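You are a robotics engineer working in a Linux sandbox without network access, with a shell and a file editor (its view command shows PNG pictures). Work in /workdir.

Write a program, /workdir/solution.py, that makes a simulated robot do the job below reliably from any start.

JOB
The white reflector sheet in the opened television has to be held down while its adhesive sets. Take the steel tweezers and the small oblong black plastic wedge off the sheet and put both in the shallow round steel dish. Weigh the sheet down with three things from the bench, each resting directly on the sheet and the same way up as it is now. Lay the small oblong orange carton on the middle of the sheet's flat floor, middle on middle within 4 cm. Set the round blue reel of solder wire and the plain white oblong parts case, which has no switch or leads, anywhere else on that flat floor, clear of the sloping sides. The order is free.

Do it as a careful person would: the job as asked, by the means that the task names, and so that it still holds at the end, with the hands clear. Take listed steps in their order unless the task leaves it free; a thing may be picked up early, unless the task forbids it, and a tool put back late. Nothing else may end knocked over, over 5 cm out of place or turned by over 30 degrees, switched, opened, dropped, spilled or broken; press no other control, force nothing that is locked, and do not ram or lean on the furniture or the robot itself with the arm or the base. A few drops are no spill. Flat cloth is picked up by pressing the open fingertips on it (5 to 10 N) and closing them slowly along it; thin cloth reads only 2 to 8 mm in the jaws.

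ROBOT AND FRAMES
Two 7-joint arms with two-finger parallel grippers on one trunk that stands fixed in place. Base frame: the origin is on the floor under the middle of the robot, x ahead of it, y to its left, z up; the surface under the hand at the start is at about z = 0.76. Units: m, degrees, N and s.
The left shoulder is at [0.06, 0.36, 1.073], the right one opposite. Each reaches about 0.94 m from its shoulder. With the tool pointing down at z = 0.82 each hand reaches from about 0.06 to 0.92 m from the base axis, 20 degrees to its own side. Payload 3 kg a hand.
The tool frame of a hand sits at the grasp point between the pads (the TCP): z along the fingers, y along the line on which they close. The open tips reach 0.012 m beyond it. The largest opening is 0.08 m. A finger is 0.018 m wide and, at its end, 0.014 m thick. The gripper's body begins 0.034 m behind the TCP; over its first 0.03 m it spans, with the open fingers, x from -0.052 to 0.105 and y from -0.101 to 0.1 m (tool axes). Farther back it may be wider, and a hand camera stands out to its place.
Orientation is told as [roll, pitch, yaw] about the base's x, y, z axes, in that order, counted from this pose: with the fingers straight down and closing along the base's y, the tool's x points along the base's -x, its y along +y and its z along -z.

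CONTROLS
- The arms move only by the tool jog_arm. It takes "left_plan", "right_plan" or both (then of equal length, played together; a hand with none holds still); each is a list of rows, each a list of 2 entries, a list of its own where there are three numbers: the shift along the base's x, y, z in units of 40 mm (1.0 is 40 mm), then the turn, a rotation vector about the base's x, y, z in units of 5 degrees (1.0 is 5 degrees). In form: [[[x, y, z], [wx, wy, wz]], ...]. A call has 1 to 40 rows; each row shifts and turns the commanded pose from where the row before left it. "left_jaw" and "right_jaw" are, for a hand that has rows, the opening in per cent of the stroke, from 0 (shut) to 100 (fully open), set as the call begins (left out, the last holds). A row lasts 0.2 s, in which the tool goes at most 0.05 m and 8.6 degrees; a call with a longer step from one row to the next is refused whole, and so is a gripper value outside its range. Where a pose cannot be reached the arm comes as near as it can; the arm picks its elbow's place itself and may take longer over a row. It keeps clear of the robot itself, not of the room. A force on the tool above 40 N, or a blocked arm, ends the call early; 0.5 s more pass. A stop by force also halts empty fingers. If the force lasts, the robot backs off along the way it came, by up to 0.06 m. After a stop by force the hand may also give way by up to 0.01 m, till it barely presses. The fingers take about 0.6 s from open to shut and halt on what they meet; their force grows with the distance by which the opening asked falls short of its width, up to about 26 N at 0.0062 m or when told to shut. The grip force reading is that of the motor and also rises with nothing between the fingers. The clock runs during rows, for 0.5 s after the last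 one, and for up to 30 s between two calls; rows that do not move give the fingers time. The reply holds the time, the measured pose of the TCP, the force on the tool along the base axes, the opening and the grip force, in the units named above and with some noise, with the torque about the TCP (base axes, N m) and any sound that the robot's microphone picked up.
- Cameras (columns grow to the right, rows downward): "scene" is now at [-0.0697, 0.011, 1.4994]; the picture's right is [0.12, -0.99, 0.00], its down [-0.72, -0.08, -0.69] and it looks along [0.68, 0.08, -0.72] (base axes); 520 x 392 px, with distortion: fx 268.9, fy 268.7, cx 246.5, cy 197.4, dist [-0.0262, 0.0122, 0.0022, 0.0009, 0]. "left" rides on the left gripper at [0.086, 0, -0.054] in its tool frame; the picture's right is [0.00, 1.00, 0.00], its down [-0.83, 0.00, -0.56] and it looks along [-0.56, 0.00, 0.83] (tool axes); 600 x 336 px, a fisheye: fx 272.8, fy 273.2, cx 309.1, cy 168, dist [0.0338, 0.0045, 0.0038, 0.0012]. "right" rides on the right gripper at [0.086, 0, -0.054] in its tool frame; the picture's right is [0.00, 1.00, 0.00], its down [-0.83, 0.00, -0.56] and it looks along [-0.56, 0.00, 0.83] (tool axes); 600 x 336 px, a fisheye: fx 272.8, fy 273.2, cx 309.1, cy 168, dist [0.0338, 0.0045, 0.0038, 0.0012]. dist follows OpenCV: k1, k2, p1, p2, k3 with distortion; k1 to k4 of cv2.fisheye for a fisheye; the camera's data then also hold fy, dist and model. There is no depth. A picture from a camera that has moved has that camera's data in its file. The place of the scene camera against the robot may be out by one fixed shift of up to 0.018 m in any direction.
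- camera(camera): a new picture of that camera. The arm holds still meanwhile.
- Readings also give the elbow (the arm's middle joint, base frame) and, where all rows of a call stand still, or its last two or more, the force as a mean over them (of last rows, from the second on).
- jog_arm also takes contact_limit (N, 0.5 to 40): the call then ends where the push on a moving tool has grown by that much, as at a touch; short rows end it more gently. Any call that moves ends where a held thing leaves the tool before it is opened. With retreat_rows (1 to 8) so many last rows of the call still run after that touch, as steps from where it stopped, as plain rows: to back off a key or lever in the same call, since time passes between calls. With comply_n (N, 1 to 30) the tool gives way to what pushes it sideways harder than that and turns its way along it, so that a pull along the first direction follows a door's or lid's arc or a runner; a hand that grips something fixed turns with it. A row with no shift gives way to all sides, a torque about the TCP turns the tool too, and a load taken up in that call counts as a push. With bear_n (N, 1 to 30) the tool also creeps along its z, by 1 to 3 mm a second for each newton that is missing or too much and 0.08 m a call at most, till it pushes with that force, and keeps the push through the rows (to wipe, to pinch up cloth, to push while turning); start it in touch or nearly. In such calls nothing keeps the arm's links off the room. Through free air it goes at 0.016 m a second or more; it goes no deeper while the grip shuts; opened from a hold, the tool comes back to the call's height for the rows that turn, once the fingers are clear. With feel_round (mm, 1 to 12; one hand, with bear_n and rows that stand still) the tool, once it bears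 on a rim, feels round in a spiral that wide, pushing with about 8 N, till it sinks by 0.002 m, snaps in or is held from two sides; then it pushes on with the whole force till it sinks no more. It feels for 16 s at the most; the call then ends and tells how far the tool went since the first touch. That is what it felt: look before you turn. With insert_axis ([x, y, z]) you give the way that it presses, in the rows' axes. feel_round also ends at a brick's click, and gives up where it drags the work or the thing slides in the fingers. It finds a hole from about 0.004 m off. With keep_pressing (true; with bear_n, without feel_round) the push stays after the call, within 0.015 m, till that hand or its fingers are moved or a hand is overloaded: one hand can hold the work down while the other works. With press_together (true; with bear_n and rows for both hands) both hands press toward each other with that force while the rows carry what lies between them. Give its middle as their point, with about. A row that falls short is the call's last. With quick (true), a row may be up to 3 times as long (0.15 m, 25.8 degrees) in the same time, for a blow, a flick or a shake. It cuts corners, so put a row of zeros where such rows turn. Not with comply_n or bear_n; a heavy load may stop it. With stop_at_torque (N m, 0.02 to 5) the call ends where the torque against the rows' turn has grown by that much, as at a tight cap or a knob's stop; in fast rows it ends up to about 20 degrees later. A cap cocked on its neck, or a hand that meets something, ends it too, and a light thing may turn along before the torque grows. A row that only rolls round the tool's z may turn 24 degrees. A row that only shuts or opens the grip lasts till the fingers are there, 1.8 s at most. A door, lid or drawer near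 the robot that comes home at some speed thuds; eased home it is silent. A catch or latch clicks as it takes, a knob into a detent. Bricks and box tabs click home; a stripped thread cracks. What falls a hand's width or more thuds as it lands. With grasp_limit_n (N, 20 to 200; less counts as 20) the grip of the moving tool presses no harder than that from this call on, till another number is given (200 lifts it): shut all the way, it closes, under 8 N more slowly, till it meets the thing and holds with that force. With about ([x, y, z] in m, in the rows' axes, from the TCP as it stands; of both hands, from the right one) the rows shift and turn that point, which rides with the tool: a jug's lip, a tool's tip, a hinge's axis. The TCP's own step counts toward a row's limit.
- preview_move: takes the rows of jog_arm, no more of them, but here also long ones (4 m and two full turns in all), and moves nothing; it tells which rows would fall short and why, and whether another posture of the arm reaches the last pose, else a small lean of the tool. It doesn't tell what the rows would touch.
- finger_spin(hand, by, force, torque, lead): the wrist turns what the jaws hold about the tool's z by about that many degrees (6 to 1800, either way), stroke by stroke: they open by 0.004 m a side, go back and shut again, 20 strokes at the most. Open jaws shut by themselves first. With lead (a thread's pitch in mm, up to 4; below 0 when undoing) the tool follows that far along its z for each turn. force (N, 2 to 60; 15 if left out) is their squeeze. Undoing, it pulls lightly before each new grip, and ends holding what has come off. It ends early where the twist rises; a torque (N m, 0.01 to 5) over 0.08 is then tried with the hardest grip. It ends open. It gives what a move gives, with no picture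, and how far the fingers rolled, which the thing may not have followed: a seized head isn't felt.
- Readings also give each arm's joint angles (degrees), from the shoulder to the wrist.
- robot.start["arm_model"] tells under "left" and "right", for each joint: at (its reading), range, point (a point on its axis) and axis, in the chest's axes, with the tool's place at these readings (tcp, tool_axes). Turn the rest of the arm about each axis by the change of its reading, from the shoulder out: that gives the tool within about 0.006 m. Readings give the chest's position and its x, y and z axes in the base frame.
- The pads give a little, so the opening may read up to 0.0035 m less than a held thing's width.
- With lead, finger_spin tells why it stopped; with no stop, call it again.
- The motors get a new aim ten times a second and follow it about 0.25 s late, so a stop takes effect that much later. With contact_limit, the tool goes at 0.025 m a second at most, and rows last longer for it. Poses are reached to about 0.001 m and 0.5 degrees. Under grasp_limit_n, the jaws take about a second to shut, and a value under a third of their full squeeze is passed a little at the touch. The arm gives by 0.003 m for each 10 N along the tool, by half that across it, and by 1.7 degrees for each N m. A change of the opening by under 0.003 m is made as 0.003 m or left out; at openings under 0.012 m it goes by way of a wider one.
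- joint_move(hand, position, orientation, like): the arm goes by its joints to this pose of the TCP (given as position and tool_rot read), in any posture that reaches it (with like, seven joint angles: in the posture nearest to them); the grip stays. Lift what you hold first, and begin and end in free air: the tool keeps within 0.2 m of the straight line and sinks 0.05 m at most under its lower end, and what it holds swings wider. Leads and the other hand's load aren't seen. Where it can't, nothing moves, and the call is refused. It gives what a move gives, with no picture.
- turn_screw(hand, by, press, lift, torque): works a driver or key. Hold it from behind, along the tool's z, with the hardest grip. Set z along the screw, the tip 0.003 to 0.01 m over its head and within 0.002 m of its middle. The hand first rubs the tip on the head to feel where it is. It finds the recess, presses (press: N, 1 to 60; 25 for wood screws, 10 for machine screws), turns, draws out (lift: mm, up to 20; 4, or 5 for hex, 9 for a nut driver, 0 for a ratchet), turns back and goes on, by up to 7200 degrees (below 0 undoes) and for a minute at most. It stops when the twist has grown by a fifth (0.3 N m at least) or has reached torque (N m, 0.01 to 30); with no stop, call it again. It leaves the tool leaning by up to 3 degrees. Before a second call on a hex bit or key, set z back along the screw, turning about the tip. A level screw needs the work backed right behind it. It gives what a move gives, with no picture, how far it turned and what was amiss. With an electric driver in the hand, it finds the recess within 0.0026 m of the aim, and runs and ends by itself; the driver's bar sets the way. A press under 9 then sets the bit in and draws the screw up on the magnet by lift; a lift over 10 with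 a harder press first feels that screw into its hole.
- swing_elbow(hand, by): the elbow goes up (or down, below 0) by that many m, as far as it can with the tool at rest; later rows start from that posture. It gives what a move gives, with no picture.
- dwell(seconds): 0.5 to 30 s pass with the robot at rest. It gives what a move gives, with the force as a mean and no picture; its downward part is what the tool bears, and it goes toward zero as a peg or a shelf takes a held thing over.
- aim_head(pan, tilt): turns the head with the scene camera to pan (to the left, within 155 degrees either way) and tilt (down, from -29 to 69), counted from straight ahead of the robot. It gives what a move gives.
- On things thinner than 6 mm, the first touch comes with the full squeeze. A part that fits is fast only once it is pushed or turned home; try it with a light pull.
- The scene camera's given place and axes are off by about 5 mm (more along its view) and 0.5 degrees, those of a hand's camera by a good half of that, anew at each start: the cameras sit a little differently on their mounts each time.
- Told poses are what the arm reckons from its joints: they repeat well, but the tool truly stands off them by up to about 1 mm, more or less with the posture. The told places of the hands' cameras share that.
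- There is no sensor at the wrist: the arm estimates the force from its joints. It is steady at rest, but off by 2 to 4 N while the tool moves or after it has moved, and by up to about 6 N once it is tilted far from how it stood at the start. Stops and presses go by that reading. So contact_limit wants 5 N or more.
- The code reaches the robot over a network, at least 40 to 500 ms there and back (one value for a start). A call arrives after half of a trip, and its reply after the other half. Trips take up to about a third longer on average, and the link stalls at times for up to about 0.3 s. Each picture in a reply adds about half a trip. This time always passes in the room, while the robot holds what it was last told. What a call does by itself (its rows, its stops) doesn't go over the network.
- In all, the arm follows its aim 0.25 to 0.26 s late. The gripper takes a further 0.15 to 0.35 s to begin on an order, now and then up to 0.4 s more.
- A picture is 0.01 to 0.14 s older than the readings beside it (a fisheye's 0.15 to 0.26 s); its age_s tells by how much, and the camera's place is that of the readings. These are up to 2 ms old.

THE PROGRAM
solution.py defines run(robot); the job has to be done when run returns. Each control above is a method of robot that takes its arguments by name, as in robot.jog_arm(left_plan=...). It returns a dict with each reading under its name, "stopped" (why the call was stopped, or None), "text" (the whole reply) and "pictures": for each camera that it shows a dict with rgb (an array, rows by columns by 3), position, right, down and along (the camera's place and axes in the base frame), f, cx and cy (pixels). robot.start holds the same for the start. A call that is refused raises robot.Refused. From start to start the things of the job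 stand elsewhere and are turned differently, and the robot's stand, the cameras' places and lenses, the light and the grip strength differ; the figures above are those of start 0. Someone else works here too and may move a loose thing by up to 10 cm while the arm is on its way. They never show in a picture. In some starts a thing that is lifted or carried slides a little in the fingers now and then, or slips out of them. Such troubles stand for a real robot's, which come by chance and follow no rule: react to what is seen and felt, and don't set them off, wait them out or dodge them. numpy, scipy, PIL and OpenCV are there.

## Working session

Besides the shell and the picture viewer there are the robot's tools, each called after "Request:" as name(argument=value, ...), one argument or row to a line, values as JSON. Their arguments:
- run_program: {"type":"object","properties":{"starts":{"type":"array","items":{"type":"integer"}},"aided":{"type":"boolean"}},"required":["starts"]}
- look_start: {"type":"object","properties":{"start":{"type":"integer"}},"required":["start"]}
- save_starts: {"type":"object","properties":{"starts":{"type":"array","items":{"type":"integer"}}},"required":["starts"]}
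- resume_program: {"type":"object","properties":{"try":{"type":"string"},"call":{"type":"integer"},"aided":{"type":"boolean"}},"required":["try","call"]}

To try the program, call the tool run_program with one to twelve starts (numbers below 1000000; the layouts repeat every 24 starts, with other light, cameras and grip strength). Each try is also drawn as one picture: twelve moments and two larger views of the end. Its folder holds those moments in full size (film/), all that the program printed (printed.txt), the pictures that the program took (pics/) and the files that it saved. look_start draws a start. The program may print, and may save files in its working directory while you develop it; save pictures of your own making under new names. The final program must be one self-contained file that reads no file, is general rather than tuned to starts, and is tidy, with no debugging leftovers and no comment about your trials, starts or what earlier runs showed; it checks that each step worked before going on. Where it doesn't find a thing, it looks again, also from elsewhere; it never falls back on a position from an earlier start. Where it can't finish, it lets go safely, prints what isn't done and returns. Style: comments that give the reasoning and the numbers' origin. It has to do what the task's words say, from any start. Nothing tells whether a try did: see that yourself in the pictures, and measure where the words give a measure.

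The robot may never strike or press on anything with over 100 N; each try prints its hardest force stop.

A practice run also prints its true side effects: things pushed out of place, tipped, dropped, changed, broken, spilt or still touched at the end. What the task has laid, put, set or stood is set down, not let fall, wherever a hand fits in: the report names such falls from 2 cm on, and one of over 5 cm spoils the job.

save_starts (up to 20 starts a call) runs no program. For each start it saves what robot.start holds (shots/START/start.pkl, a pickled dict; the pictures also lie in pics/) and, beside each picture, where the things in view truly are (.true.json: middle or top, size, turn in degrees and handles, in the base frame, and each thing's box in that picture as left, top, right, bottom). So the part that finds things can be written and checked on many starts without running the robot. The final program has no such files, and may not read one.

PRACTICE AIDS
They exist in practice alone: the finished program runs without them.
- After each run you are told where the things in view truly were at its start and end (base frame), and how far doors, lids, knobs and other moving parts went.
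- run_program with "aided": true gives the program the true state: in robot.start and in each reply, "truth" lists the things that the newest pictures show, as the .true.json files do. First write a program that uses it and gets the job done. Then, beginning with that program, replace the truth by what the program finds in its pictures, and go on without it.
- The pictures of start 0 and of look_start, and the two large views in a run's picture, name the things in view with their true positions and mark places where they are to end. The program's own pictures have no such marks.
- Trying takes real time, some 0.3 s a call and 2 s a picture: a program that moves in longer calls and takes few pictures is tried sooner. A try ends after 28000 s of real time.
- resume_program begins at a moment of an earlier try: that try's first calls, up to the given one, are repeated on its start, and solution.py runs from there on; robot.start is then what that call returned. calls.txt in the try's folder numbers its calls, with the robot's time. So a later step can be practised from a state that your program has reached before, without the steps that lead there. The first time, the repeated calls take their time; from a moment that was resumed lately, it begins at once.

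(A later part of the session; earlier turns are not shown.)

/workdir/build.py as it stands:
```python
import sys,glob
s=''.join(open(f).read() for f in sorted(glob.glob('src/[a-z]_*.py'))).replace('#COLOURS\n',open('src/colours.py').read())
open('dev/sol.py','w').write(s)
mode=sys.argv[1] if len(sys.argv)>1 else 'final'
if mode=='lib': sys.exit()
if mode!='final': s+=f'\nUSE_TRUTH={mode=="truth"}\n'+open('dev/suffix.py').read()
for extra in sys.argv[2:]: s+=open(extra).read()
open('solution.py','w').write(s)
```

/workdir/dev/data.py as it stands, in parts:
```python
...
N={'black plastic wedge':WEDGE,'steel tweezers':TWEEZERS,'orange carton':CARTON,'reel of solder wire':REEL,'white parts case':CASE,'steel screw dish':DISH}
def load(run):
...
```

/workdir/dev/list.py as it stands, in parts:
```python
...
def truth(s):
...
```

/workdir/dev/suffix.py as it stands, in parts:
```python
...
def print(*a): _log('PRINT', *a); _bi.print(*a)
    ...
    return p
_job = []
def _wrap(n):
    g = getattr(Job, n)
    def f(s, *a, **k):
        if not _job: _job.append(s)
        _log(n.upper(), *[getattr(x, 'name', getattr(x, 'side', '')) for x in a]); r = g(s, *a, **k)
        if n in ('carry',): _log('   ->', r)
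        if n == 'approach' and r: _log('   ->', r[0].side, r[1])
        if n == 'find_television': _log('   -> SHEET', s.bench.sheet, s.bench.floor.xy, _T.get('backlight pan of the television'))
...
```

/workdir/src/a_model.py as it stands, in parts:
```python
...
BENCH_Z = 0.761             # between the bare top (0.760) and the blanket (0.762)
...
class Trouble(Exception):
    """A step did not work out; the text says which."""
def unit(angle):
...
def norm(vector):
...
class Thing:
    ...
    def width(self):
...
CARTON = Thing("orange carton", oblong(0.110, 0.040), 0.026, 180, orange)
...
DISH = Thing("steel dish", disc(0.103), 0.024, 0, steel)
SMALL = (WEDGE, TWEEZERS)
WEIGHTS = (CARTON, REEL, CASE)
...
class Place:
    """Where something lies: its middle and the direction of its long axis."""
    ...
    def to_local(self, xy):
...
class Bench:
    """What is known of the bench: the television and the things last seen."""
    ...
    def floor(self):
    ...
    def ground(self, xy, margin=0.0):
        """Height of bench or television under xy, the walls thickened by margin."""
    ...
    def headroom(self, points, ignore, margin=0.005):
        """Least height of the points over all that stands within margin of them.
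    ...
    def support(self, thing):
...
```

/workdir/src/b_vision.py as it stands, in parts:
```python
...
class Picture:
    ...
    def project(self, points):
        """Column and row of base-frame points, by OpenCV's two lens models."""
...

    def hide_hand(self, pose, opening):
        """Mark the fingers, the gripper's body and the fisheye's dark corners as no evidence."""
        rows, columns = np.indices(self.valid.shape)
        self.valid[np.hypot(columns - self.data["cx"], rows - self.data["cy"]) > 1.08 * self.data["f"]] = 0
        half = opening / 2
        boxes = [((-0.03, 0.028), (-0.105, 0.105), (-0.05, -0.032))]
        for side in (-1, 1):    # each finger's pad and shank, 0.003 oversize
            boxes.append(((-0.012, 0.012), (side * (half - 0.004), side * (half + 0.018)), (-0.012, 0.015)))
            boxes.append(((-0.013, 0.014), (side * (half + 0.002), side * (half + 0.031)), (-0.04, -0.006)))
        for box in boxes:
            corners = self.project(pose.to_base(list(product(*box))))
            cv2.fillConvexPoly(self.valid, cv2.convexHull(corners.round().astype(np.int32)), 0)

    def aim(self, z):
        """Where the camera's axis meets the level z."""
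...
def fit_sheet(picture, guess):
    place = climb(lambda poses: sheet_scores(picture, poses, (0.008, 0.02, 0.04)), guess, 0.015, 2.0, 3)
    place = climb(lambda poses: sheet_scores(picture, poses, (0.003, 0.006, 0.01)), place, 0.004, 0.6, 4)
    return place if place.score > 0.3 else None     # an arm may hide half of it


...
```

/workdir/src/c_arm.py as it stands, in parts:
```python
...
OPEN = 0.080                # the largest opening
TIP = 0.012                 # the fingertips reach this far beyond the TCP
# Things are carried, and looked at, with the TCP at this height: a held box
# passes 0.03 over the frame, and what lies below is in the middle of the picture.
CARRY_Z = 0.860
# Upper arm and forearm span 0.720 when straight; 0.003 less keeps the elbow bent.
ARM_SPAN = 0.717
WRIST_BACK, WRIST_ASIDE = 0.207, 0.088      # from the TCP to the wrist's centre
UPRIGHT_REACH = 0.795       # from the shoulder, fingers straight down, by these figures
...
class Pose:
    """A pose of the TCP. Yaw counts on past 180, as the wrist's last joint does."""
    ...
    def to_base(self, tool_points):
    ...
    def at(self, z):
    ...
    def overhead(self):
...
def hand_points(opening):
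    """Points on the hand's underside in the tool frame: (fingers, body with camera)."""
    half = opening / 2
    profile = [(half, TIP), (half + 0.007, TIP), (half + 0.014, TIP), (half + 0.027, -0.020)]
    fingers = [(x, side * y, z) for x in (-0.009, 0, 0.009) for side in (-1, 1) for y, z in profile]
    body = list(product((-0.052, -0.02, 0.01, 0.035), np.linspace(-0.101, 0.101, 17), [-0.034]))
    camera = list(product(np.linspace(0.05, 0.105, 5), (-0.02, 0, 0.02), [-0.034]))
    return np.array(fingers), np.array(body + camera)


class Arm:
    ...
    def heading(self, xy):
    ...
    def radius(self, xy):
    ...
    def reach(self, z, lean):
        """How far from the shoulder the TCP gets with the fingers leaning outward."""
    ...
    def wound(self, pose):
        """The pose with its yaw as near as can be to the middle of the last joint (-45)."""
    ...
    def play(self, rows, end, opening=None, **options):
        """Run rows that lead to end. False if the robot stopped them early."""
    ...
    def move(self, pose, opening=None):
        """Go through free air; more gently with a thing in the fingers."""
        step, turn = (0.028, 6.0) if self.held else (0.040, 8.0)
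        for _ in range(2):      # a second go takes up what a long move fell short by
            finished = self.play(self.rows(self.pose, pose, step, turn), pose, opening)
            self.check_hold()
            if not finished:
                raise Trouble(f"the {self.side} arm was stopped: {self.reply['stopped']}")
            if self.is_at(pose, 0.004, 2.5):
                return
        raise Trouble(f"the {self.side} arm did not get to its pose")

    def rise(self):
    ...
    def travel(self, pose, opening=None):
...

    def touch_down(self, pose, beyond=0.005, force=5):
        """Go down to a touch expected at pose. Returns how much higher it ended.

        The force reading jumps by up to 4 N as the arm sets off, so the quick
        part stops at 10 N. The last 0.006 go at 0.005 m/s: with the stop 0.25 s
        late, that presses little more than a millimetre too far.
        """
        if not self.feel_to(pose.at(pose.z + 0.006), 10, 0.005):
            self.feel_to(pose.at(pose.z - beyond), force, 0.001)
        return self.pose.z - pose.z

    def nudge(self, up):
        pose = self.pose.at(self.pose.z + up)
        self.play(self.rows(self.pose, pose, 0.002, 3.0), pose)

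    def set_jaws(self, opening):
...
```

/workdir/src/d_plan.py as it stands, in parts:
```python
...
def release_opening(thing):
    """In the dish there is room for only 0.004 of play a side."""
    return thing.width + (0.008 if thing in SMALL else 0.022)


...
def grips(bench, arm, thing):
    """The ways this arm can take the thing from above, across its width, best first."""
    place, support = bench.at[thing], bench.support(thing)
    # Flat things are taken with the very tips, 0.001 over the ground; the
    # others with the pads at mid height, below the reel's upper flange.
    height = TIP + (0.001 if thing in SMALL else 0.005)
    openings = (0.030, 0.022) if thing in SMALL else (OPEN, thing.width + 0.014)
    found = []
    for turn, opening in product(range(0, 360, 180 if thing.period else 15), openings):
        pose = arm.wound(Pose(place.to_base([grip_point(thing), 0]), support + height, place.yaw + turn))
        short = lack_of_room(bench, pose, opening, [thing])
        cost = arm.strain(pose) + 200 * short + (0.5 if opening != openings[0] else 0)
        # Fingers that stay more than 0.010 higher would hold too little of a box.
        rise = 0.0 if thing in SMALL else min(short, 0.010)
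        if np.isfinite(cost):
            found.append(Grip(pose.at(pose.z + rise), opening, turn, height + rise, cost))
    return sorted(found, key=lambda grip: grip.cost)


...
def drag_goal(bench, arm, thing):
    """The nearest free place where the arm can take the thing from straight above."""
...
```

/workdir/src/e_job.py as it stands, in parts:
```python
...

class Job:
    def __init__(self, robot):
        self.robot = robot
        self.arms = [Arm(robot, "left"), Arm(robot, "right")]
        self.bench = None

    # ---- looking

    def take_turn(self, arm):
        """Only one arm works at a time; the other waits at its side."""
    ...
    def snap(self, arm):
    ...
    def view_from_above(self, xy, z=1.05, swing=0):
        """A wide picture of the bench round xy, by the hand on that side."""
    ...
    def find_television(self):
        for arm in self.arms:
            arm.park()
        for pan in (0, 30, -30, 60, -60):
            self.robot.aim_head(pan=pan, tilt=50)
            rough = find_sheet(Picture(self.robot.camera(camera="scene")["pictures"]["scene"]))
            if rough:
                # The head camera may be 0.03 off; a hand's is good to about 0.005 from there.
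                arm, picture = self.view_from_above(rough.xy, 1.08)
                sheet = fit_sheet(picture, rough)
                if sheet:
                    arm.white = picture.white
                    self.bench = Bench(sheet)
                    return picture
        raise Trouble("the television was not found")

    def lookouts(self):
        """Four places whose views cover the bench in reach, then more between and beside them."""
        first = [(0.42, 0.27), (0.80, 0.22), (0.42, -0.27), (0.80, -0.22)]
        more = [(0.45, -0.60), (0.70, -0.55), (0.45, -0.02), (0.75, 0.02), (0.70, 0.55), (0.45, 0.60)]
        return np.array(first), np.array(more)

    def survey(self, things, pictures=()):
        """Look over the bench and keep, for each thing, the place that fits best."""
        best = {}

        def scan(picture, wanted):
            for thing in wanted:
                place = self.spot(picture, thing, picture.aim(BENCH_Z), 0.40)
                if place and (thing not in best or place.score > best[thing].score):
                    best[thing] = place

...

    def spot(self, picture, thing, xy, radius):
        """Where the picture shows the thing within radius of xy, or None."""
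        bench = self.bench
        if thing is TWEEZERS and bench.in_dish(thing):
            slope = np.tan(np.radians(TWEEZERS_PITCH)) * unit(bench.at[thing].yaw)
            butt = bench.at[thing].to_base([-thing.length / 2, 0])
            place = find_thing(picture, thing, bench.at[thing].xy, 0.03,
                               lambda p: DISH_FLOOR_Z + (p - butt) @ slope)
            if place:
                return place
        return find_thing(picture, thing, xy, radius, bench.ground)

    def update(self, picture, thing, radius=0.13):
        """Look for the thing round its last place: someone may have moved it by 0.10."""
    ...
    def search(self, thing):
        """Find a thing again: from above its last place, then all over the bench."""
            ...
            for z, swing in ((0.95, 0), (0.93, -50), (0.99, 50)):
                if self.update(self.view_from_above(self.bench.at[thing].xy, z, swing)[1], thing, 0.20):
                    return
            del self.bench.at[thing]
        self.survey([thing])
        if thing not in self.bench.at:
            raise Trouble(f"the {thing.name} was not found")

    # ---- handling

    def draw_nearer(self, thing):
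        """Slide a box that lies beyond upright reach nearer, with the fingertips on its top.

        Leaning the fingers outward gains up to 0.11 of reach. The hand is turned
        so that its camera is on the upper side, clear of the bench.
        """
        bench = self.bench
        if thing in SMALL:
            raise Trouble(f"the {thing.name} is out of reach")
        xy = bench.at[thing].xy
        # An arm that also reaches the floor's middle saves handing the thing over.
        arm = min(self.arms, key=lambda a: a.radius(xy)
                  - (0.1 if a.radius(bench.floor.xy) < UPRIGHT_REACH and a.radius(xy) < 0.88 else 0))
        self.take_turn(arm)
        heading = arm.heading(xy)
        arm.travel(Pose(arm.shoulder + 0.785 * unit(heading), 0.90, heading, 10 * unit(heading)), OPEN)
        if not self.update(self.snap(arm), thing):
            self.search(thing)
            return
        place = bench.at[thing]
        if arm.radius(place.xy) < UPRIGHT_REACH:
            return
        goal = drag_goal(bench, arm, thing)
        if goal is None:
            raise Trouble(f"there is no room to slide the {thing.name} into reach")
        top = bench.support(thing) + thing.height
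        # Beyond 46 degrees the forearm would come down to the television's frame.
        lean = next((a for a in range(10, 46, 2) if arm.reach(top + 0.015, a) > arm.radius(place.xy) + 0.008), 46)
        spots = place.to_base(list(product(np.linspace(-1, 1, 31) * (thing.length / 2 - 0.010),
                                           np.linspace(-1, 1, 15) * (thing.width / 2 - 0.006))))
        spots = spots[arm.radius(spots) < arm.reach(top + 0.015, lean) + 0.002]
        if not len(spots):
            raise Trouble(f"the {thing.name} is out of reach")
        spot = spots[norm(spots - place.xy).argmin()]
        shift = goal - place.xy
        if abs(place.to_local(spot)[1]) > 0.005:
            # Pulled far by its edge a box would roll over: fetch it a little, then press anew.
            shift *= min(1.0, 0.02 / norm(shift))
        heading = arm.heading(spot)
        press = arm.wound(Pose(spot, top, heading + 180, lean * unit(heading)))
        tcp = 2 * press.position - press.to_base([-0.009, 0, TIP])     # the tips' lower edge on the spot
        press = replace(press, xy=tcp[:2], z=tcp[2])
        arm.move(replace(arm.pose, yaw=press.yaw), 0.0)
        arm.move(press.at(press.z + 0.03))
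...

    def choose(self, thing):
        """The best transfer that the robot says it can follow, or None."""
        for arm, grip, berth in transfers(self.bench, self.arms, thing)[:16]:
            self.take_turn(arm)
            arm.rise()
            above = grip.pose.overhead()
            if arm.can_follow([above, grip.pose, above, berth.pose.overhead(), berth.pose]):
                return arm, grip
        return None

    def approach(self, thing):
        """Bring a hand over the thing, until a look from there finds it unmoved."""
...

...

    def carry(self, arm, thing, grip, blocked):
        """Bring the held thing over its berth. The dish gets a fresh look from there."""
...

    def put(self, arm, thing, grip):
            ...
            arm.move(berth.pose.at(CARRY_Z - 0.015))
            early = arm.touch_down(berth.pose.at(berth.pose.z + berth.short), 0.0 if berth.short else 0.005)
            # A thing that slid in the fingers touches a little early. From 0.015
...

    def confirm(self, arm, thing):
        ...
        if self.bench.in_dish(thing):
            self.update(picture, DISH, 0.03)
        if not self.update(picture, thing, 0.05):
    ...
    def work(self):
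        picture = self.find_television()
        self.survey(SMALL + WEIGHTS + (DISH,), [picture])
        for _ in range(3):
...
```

View /tmp/m.png

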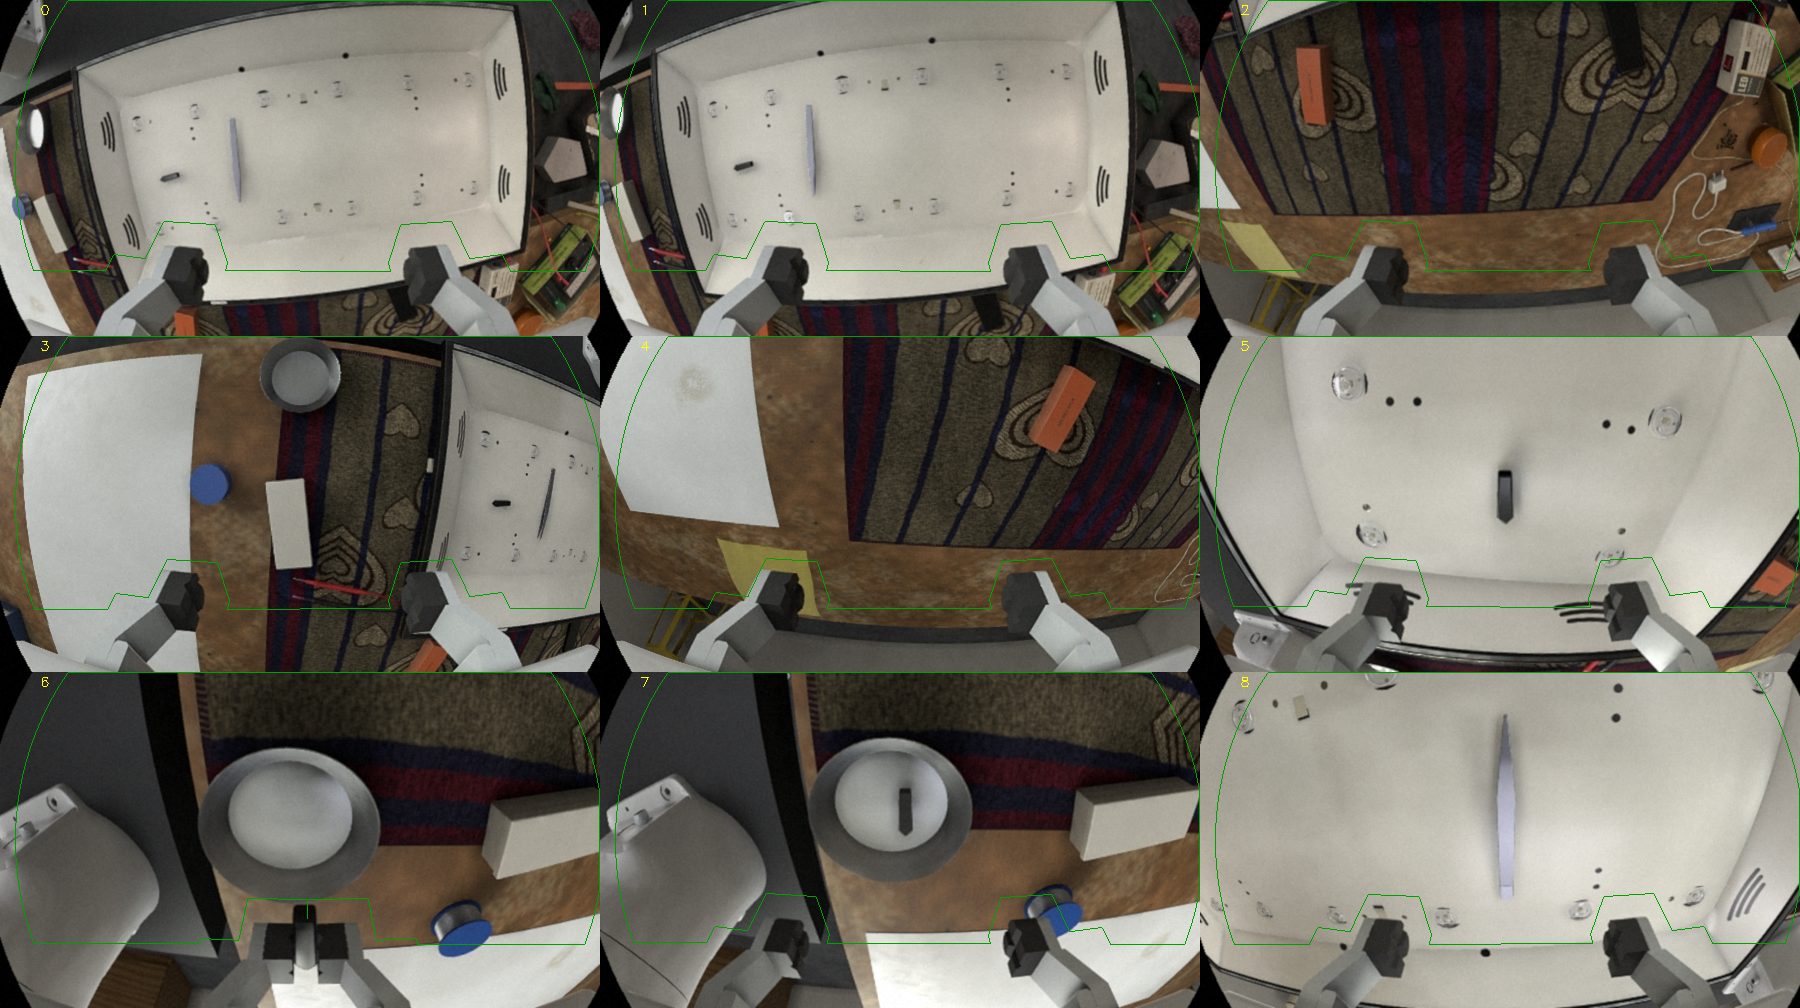

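```bash
cd /workdir && cat > /tmp/ed.py <<'E'
import re
def sub(f,a,b,cnt=1):
    s=open(f).read(); assert s.count(a)>=1,(f,a); open(f,'w').write(s.replace(a,b,cnt))
def between(f,a,b,new):
    s=open(f).read(); i=s.index(a); j=s.index(b,i+1) if b else len(s); open(f,'w').write(s[:i]+new+s[j:])
E
cp /tmp/ed.py dev/ed.py; cat > /tmp/e1.py <<'E'
import sys; sys.path.insert(0,'dev')
from ed import *
between('src/b_vision.py','    def hide_hand','    def aim','''    def hide_hand(self, pose, opening):
        """Mark the fingers and the fisheye's dark corners as no evidence."""
        rows, columns = np.indices(self.valid.shape)
        self.valid[np.hypot(columns - self.data["cx"], rows - self.data["cy"]) > 1.1 * self.data["f"]] = 0
        pad = product((-0.009, 0.009), (0.0, 0.014), (-0.009, 0.012))
        shank = product((-0.009, 0.009), ((0.006, 0.0), (0.016, 0.0), (0.010, -0.04), (0.027, -0.04)))
        for corners in (list(pad), [(x, y, z) for x, (y, z) in shank]):
            for side in (-1, 1):
                pixels = self.project(pose.to_base(np.add(corners, [0, opening / 2, 0]) * [1, side, 1]))
                cv2.fillConvexPoly(self.valid, cv2.convexHull(pixels.round().astype(np.int32)), 0)

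''')
sub('src/d_plan.py','''    # Flat things are taken with the very tips, 0.001 over the ground; the
    # others with the pads at mid height, below the reel's upper flange.
    height = TIP + (0.001 if thing in SMALL else 0.005)
''','''    # Flat things are taken with the very tips, just off the ground. For the
    # others the tips stay 0.011 up: that clears a tester probe (0.009) beside
    # them, and puts the pads on the reel's upper flange. Any lower, a pad would
    # jam between the flanges and take the reel along after opening.
    height = TIP + (0.0012 if thing in SMALL else 0.011)
''')
sub('src/d_plan.py','''    return thing.width + (0.008 if thing in SMALL else 0.022)''','''    return thing.width + (0.008 if thing in SMALL else 0.024)''')
open('src/d_plan.py','a').write('''

def press_pose(arm, spot, top, opening, heading):
    """The tip of the outer finger on a spot, leaning no more than the reach asks for.

    The jaws open along the line from the shoulder, so that the outer finger
    reaches farthest. The inner one then hangs lower, in front of the box; by
    0.024 at most, as the box is 0.026 high. None if the spot is too far.
    """
    leans = np.arange(4, 32)
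    cos, sin = unit(leans)
    tcp_xy = spot - np.outer(opening / 2 * cos + TIP * sin, unit(heading))
    tcp_z = top - opening / 2 * sin + TIP * cos
    spare = np.where((opening + FINGER) * sin < 0.024, arm.reach(tcp_z, leans) - arm.radius(tcp_xy), -1.0)
    best = np.minimum(spare, 0.008).argmax()    # the first that leaves 0.008, else the most
    if spare[best] < -0.002:
        return None
    return arm.wound(Pose(tcp_xy[best], tcp_z[best], heading - arm.sign * 90, leans[best] * unit(heading)))


def drag_path(bench, arm, thing):
    """(opening, poses) that slide the thing toward upright reach, or None."""
    place, goal = bench.at[thing], drag_goal(bench, arm, thing)
    if goal is None:
        return None
    top = bench.support(thing) + thing.height
    offsets = product(np.linspace(-0.5, 0.5, 7) * (thing.length - thing.width), np.linspace(-0.012, 0.012, 7))
    for along, across in sorted(offsets, key=lambda offset: abs(offset[0]) + 20 * abs(offset[1])):
        spot = place.to_base([along, across])
        shift = goal - place.xy
        if abs(across) > 0.005:
            # Pulled far by its edge a box would roll over: fetch it 0.02, then press anew.
            shift *= min(1.0, 0.02 / norm(shift))
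        for opening in np.arange(0.032, OPEN, 0.008):
            poses = [press_pose(arm, spot + part * shift, top, opening, arm.heading(spot))
                     for part in np.linspace(0, 1, 9)]
            fingers, body = hand_points(opening)
            inner_finger = fingers[fingers[:, 1] * arm.sign < 0]
            if (all(poses) and bench.headroom(poses[0].to_base(inner_finger), [], 0.003) > 0
                    and all(bench.headroom(pose.to_base(body), [thing]) > 0.003 for pose in poses)):
                return opening, poses
    return None
''')
sub('src/c_arm.py','''TIP = 0.012                 # the fingertips reach this far beyond the TCP
''','''TIP = 0.012                 # the fingertips reach this far beyond the TCP
FINGER = 0.014              # and are this thick
''')
sub('src/c_arm.py','(half + 0.007, TIP), (half + 0.014, TIP)','(half + FINGER / 2, TIP), (half + FINGER, TIP)')
sub('src/c_arm.py','passes 0.03 over the frame','passes 0.02 over the frame')
sub('src/c_arm.py','def touch_down(self, pose, beyond=0.005, force=5):','def touch_down(self, pose, beyond, force=5):')
sub('src/c_arm.py','''    def nudge(self, up):''','''    def slide_along(self, poses):
        """Follow the poses at 0.025 m/s, as far under or over them as the tool now is.

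        Sliding a box takes about 5 N; at 18 N it has met something.
        """
        chain = [self.pose] + [pose.at(pose.z + self.pose.z - poses[0].z) for pose in poses[1:]]
        rows = [row for a, b in zip(chain, chain[1:]) for row in self.rows(a, b, 0.005, 2.0)]
        self.play(rows, chain[-1], contact_limit=18)

    def nudge(self, up):''')
between('src/e_job.py','                # The head camera may be','    def spot(','''                # The head camera may be 0.03 off; a hand's is good to about 0.005 from there.
                arm, picture = self.view_from_above(rough.xy, 1.12)
                sheet = fit_sheet(picture, rough)
                if sheet:
                    arm.white = picture.white
                    self.bench = Bench(sheet)
                    return
        raise Trouble("the television was not found")

    def survey(self, things):
        """Look over the bench and keep, for each thing, the place that fits best."""
        best = {}
        for count, xy in enumerate(LOOKOUTS):
            if count >= 4 and len(best) == len(things):
                break
            arm, picture = self.view_from_above(np.array(xy))
            arm.white = picture.white
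            for thing in things:
                place = self.spot(picture, thing, picture.aim(BENCH_Z), 0.40)
                if place and (thing not in best or place.score > best[thing].score):
                    best[thing] = place
        self.bench.at.update(best)

''')
sub('src/e_job.py','''class Job:
''','''# The views from the first four places cover the bench in reach. The others lie
# between and beside them, for what a finger or the television's frame has hidden.
LOOKOUTS = [(0.42, 0.27), (0.80, 0.22), (0.42, -0.27), (0.80, -0.22), (0.45, -0.60),
            (0.70, -0.55), (0.60, -0.30), (0.45, -0.02), (0.75, 0.02), (0.70, 0.55), (0.45, 0.60)]


class Job:
''')
between('src/e_job.py','    def draw_nearer','    def choose','''    def draw_nearer(self, thing):
        """Slide a box that lies beyond upright reach nearer, with a fingertip on its top.

        Leaning the fingers outward gains up to 0.11 of reach.
        """
        bench = self.bench
        xy = bench.at[thing].xy
        # An arm that also reaches the floor's middle saves handing the thing over.
        arms = sorted(self.arms, key=lambda a: a.radius(xy)
                      - (0.1 if a.radius(bench.floor.xy) < UPRIGHT_REACH and a.radius(xy) < 0.88 else 0))
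        arm = next((a for a in arms if drag_path(bench, a, thing)), None) if thing in WEIGHTS else None
        if arm is None:
            raise Trouble(f"the {thing.name} is out of reach")
        self.take_turn(arm)
        opening, poses = drag_path(bench, arm, thing)
        arm.travel(Pose(poses[-1].xy, 0.90, poses[-1].yaw, poses[-1].lean), OPEN)
        for clearance in (0.07, 0.035):
            arm.move(poses[0].at(poses[0].z + clearance))
            if not self.still_there(arm, thing):
                return
            path = drag_path(bench, arm, thing)
            if path is None:
                return
            opening, poses = path
        arm.move(poses[0].at(poses[0].z + 0.03), opening)
        if abs(arm.touch_down(poses[0], 0.006)) < 0.0055:
            # The stretched arm gives 0.0006 for each N: this makes about 7 N in
            # all, enough for the pad to keep its hold all the way.
            arm.nudge(-0.001)
            arm.slide_along(poses)
        arm.rise()
        arm.move(Pose(arm.shoulder + 0.76 * unit(arm.heading(arm.pose.xy)), 0.90, arm.pose.yaw), OPEN)
        bench.at[thing].xy = bench.at[thing].xy + (poses[-1].xy - poses[0].xy) / 2
        self.still_there(arm, thing)

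''')
sub('src/e_job.py','''    # ---- handling
''','''    def still_there(self, arm, thing):
        """Look from where the hand is. False if the thing has left its place; it is then found anew."""
        before = self.bench.at[thing]
        if not self.update(self.snap(arm), thing):
            self.search(thing)
            return False
        return norm(self.bench.at[thing].xy - before.xy) < 0.02

    # ---- handling
''')
between('src/e_job.py','    def approach','    def carry','''    def close_in(self, arm, thing, grip):
        """Lower the hand in two stages, correcting the grip by a look at each.

        The second look is from just over the thing, as it may be moved at any
        time. Returns None if it was.
        """
        arm.travel(grip.pose.overhead(), OPEN)
        for last_look in (False, True):
            if not self.still_there(arm, thing):
                return None
            grip = next((g for g in grips(self.bench, arm, thing) if abs(g.pose.yaw - grip.pose.yaw) < 25), None)
            if grip is None:
                return None
            arm.move(grip.pose.at(grip.pose.z + HOVER), grip.opening if last_look else OPEN)
        return grip

    def approach(self, thing):
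        """Bring a hand just over the thing, ready to take it."""
        for _ in range(8):
            if thing not in self.bench.at:
                self.search(thing)
            if all(arm.radius(self.bench.at[thing].xy) > UPRIGHT_REACH for arm in self.arms):
                self.draw_nearer(thing)
                continue
            arm, grip = self.choose(thing)
            grip = self.close_in(arm, thing, grip)
            if grip:
                return arm, grip
        raise Trouble(f"the {thing.name} was never where the last look had shown it")

    def pick(self, arm, thing, grip):
        if arm.touch_down(grip.pose, 0.0, 7) > 0.007:
            raise Trouble(f"the fingers met something on their way down to the {thing.name}")
        arm.set_jaws(0.0)
        # The pads give, so the reading may be 0.0035 under the width.
        if not thing.width - 0.006 < arm.opening < thing.width + 0.005:
            arm.set_jaws(grip.opening)
            raise Trouble(f"the fingers did not shut on the {thing.name}")
        arm.held = thing
        arm.rise()

''')
sub('src/e_job.py','''                return arm, grip
        return None

    def close_in''','''                return arm, grip
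        raise Trouble(f"no hand can get at the {thing.name}")

    def close_in''')
sub('src/e_job.py','"""The best transfer that the robot says it can follow, or None."""','"""Arm and grip of the best transfer that the robot says it can follow."""')
sub('src/e_job.py','0.0 if berth.short else 0.005)','0.0 if berth.short else 0.002)')
sub('src/e_job.py','self.update(picture, DISH, 0.03)','self.update(picture, DISH)')
sub('src/e_job.py','''        picture = self.find_television()
        self.survey(SMALL + WEIGHTS + (DISH,), [picture])''','''        self.find_television()
        self.survey(SMALL + WEIGHTS + (DISH,))''')
sub('src/c_arm.py','''CARRY_Z = 0.860
''','''CARRY_Z = 0.860
HOVER = 0.030               # over a grip's pose: the tips are then 0.012 over the highest thing
''')
sub('dev/suffix.py','''_job = []
''','''_job = []
_fs = fit_sheet
def fit_sheet(picture, guess):
    r = _fs(picture, guess)
    if picture.data['model'] == 'fisheye':
        picture.idx = len(_pics); picture.truth = dict(_T); _pics.append(dict(data=picture.data, white=picture.white, valid=picture.valid, truth=dict(_T), guess=(guess.xy, guess.yaw)))
    return r
''')
E
python3 /tmp/e1.py && python3 build.py truth && cat > dev/t_drag.py <<'E'
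import pickle,time
from data import *
from list import truth
class R: pass
for s in range(24):
    r=R(); r.start=pickle.load(open(f'shots/{s}/start.pkl','rb')); T=truth(s)
    if 'orange carton' not in T: print(s,'no carton'); continue
    b=Bench(Place(np.array(T['opened television']['centre'][:2]),-90))
    for n,t in N.items():
        if n in T: b.at[t]=Place(np.array(T[n]['centre'][:2]),T[n]['yaw'])
    A=[Arm(r,'left'),Arm(r,'right')]; c=b.at[CARTON]
    if min(a.radius(c.xy) for a in A)<UPRIGHT_REACH: continue
    for a in A:
        if a.radius(c.xy)>.95: continue
        t0=time.time(); p=drag_path(b,a,CARTON)
        print(s,a.side,c.xy,'r %.3f rel %d'%(a.radius(c.xy),(c.yaw-a.heading(c.xy))%180),p and ('w %.3f lean %d->%d'%(p[0],norm(p[1][0].lean)+.1,norm(p[1][-1].lean)+.1),c.to_local(p[1][0].to_base([0,a.sign*p[0]/2,TIP])[:2]).round(3),(p[1][-1].xy-p[1][0].xy).round(3)),'%.1fs'%(time.time()-t0))
E
python3 dev/t_drag.py
```

```text
0 left [0.908 0.144] r 0.875 rel 113 ('w 0.032 lean 22->4', array([0., 0.]), array([-0.094,  0.024])) 0.0s
3 right [ 0.92  -0.193] r 0.876 rel 25 ('w 0.064 lean 16->4', array([0., 0.]), array([-0.102, -0.02 ])) 0.0s
4 left [0.88  0.311] r 0.821 rel 61 ('w 0.032 lean 4->4', array([0., 0.]), array([-0.05 ,  0.003])) 0.0s
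7 left [0.827 0.013] r 0.842 rel 50 ('w 0.048 lean 7->4', array([0., 0.]), array([-0.035,  0.093])) 0.0s
7 right [0.827 0.013] r 0.853 rel 0 ('w 0.048 lean 7->4', array([0.012, 0.   ]), array([-0.039, -0.113])) 0.0s
9 left [0.909 0.194] r 0.865 rel 115 ('w 0.032 lean 18->4', array([0., 0.]), array([-0.091,  0.018])) 0.0s
11 left [0.918 0.084] r 0.901 rel 92 ('w 0.032 lean 31->4', array([0., 0.]), array([-0.121,  0.039])) 0.0s
13 left [ 0.831 -0.071] r 0.883 rel 17 ('w 0.072 lean 6->4', array([-0.035, -0.   ]), array([-0.096,  0.054])) 0.0s
13 right [ 0.831 -0.071] r 0.823 rel 147 ('w 0.064 lean 4->4', array([0., 0.]), array([-0.047, -0.018])) 0.0s
15 left [0.848 0.071] r 0.839 rel 169 ('w 0.064 lean 4->4', array([ 0., -0.]), array([-0.061,  0.022])) 0.0s
15 right [0.848 0.071] r 0.898 rel 120 ('w 0.032 lean 31->4', array([ 0.   , -0.004]), array([-0.107, -0.059])) 0.0s
19 left [0.779 0.   ] r 0.804 rel 128 ('w 0.040 lean 4->4', array([-0.,  0.]), array([-0.027,  0.013])) 0.0s
19 right [0.779 0.   ] r 0.804 rel 75 ('w 0.032 lean 4->4', array([-0.,  0.]), array([-0.027, -0.013])) 0.0s
20 left [0.91  0.252] r 0.857 rel 106 ('w 0.032 lean 15->4', array([0., 0.]), array([-0.083,  0.01 ])) 0.0s
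21 left [0.89  0.307] r 0.832 rel 69 ('w 0.032 lean 7->4', array([0., 0.]), array([-0.059,  0.004])) 0.0s
22 left [0.787 0.036] r 0.796 rel 98 ('w 0.032 lean 4->4', array([0., 0.]), array([-0.023,  0.01 ])) 0.0s
22 right [0.787 0.036] r 0.828 rel 45 ('w 0.048 lean 4->4', array([-0., -0.]), array([-0.048, -0.026])) 0.0s
23 left [0.912 0.395] r 0.853 rel 78 ('w 0.032 lean 13->4', array([0., 0.]), array([-0.078, -0.003])) 0.0s
```

```bash
cd /workdir && cat > /tmp/e2.py <<'E'
import sys; sys.path.insert(0,'dev')
from ed import *
sub('src/e_job.py','for last_look in (False, True):','for _ in range(2):')
sub('src/e_job.py','grip.opening if last_look else OPEN)','grip.opening)')
sub('src/b_vision.py','(0.003, 0.006, 0.01))','(0.003, 0.005, 0.007, 0.009, 0.01))')
E
python3 /tmp/e2.py && python3 build.py truth
```

```text
(no output)
```

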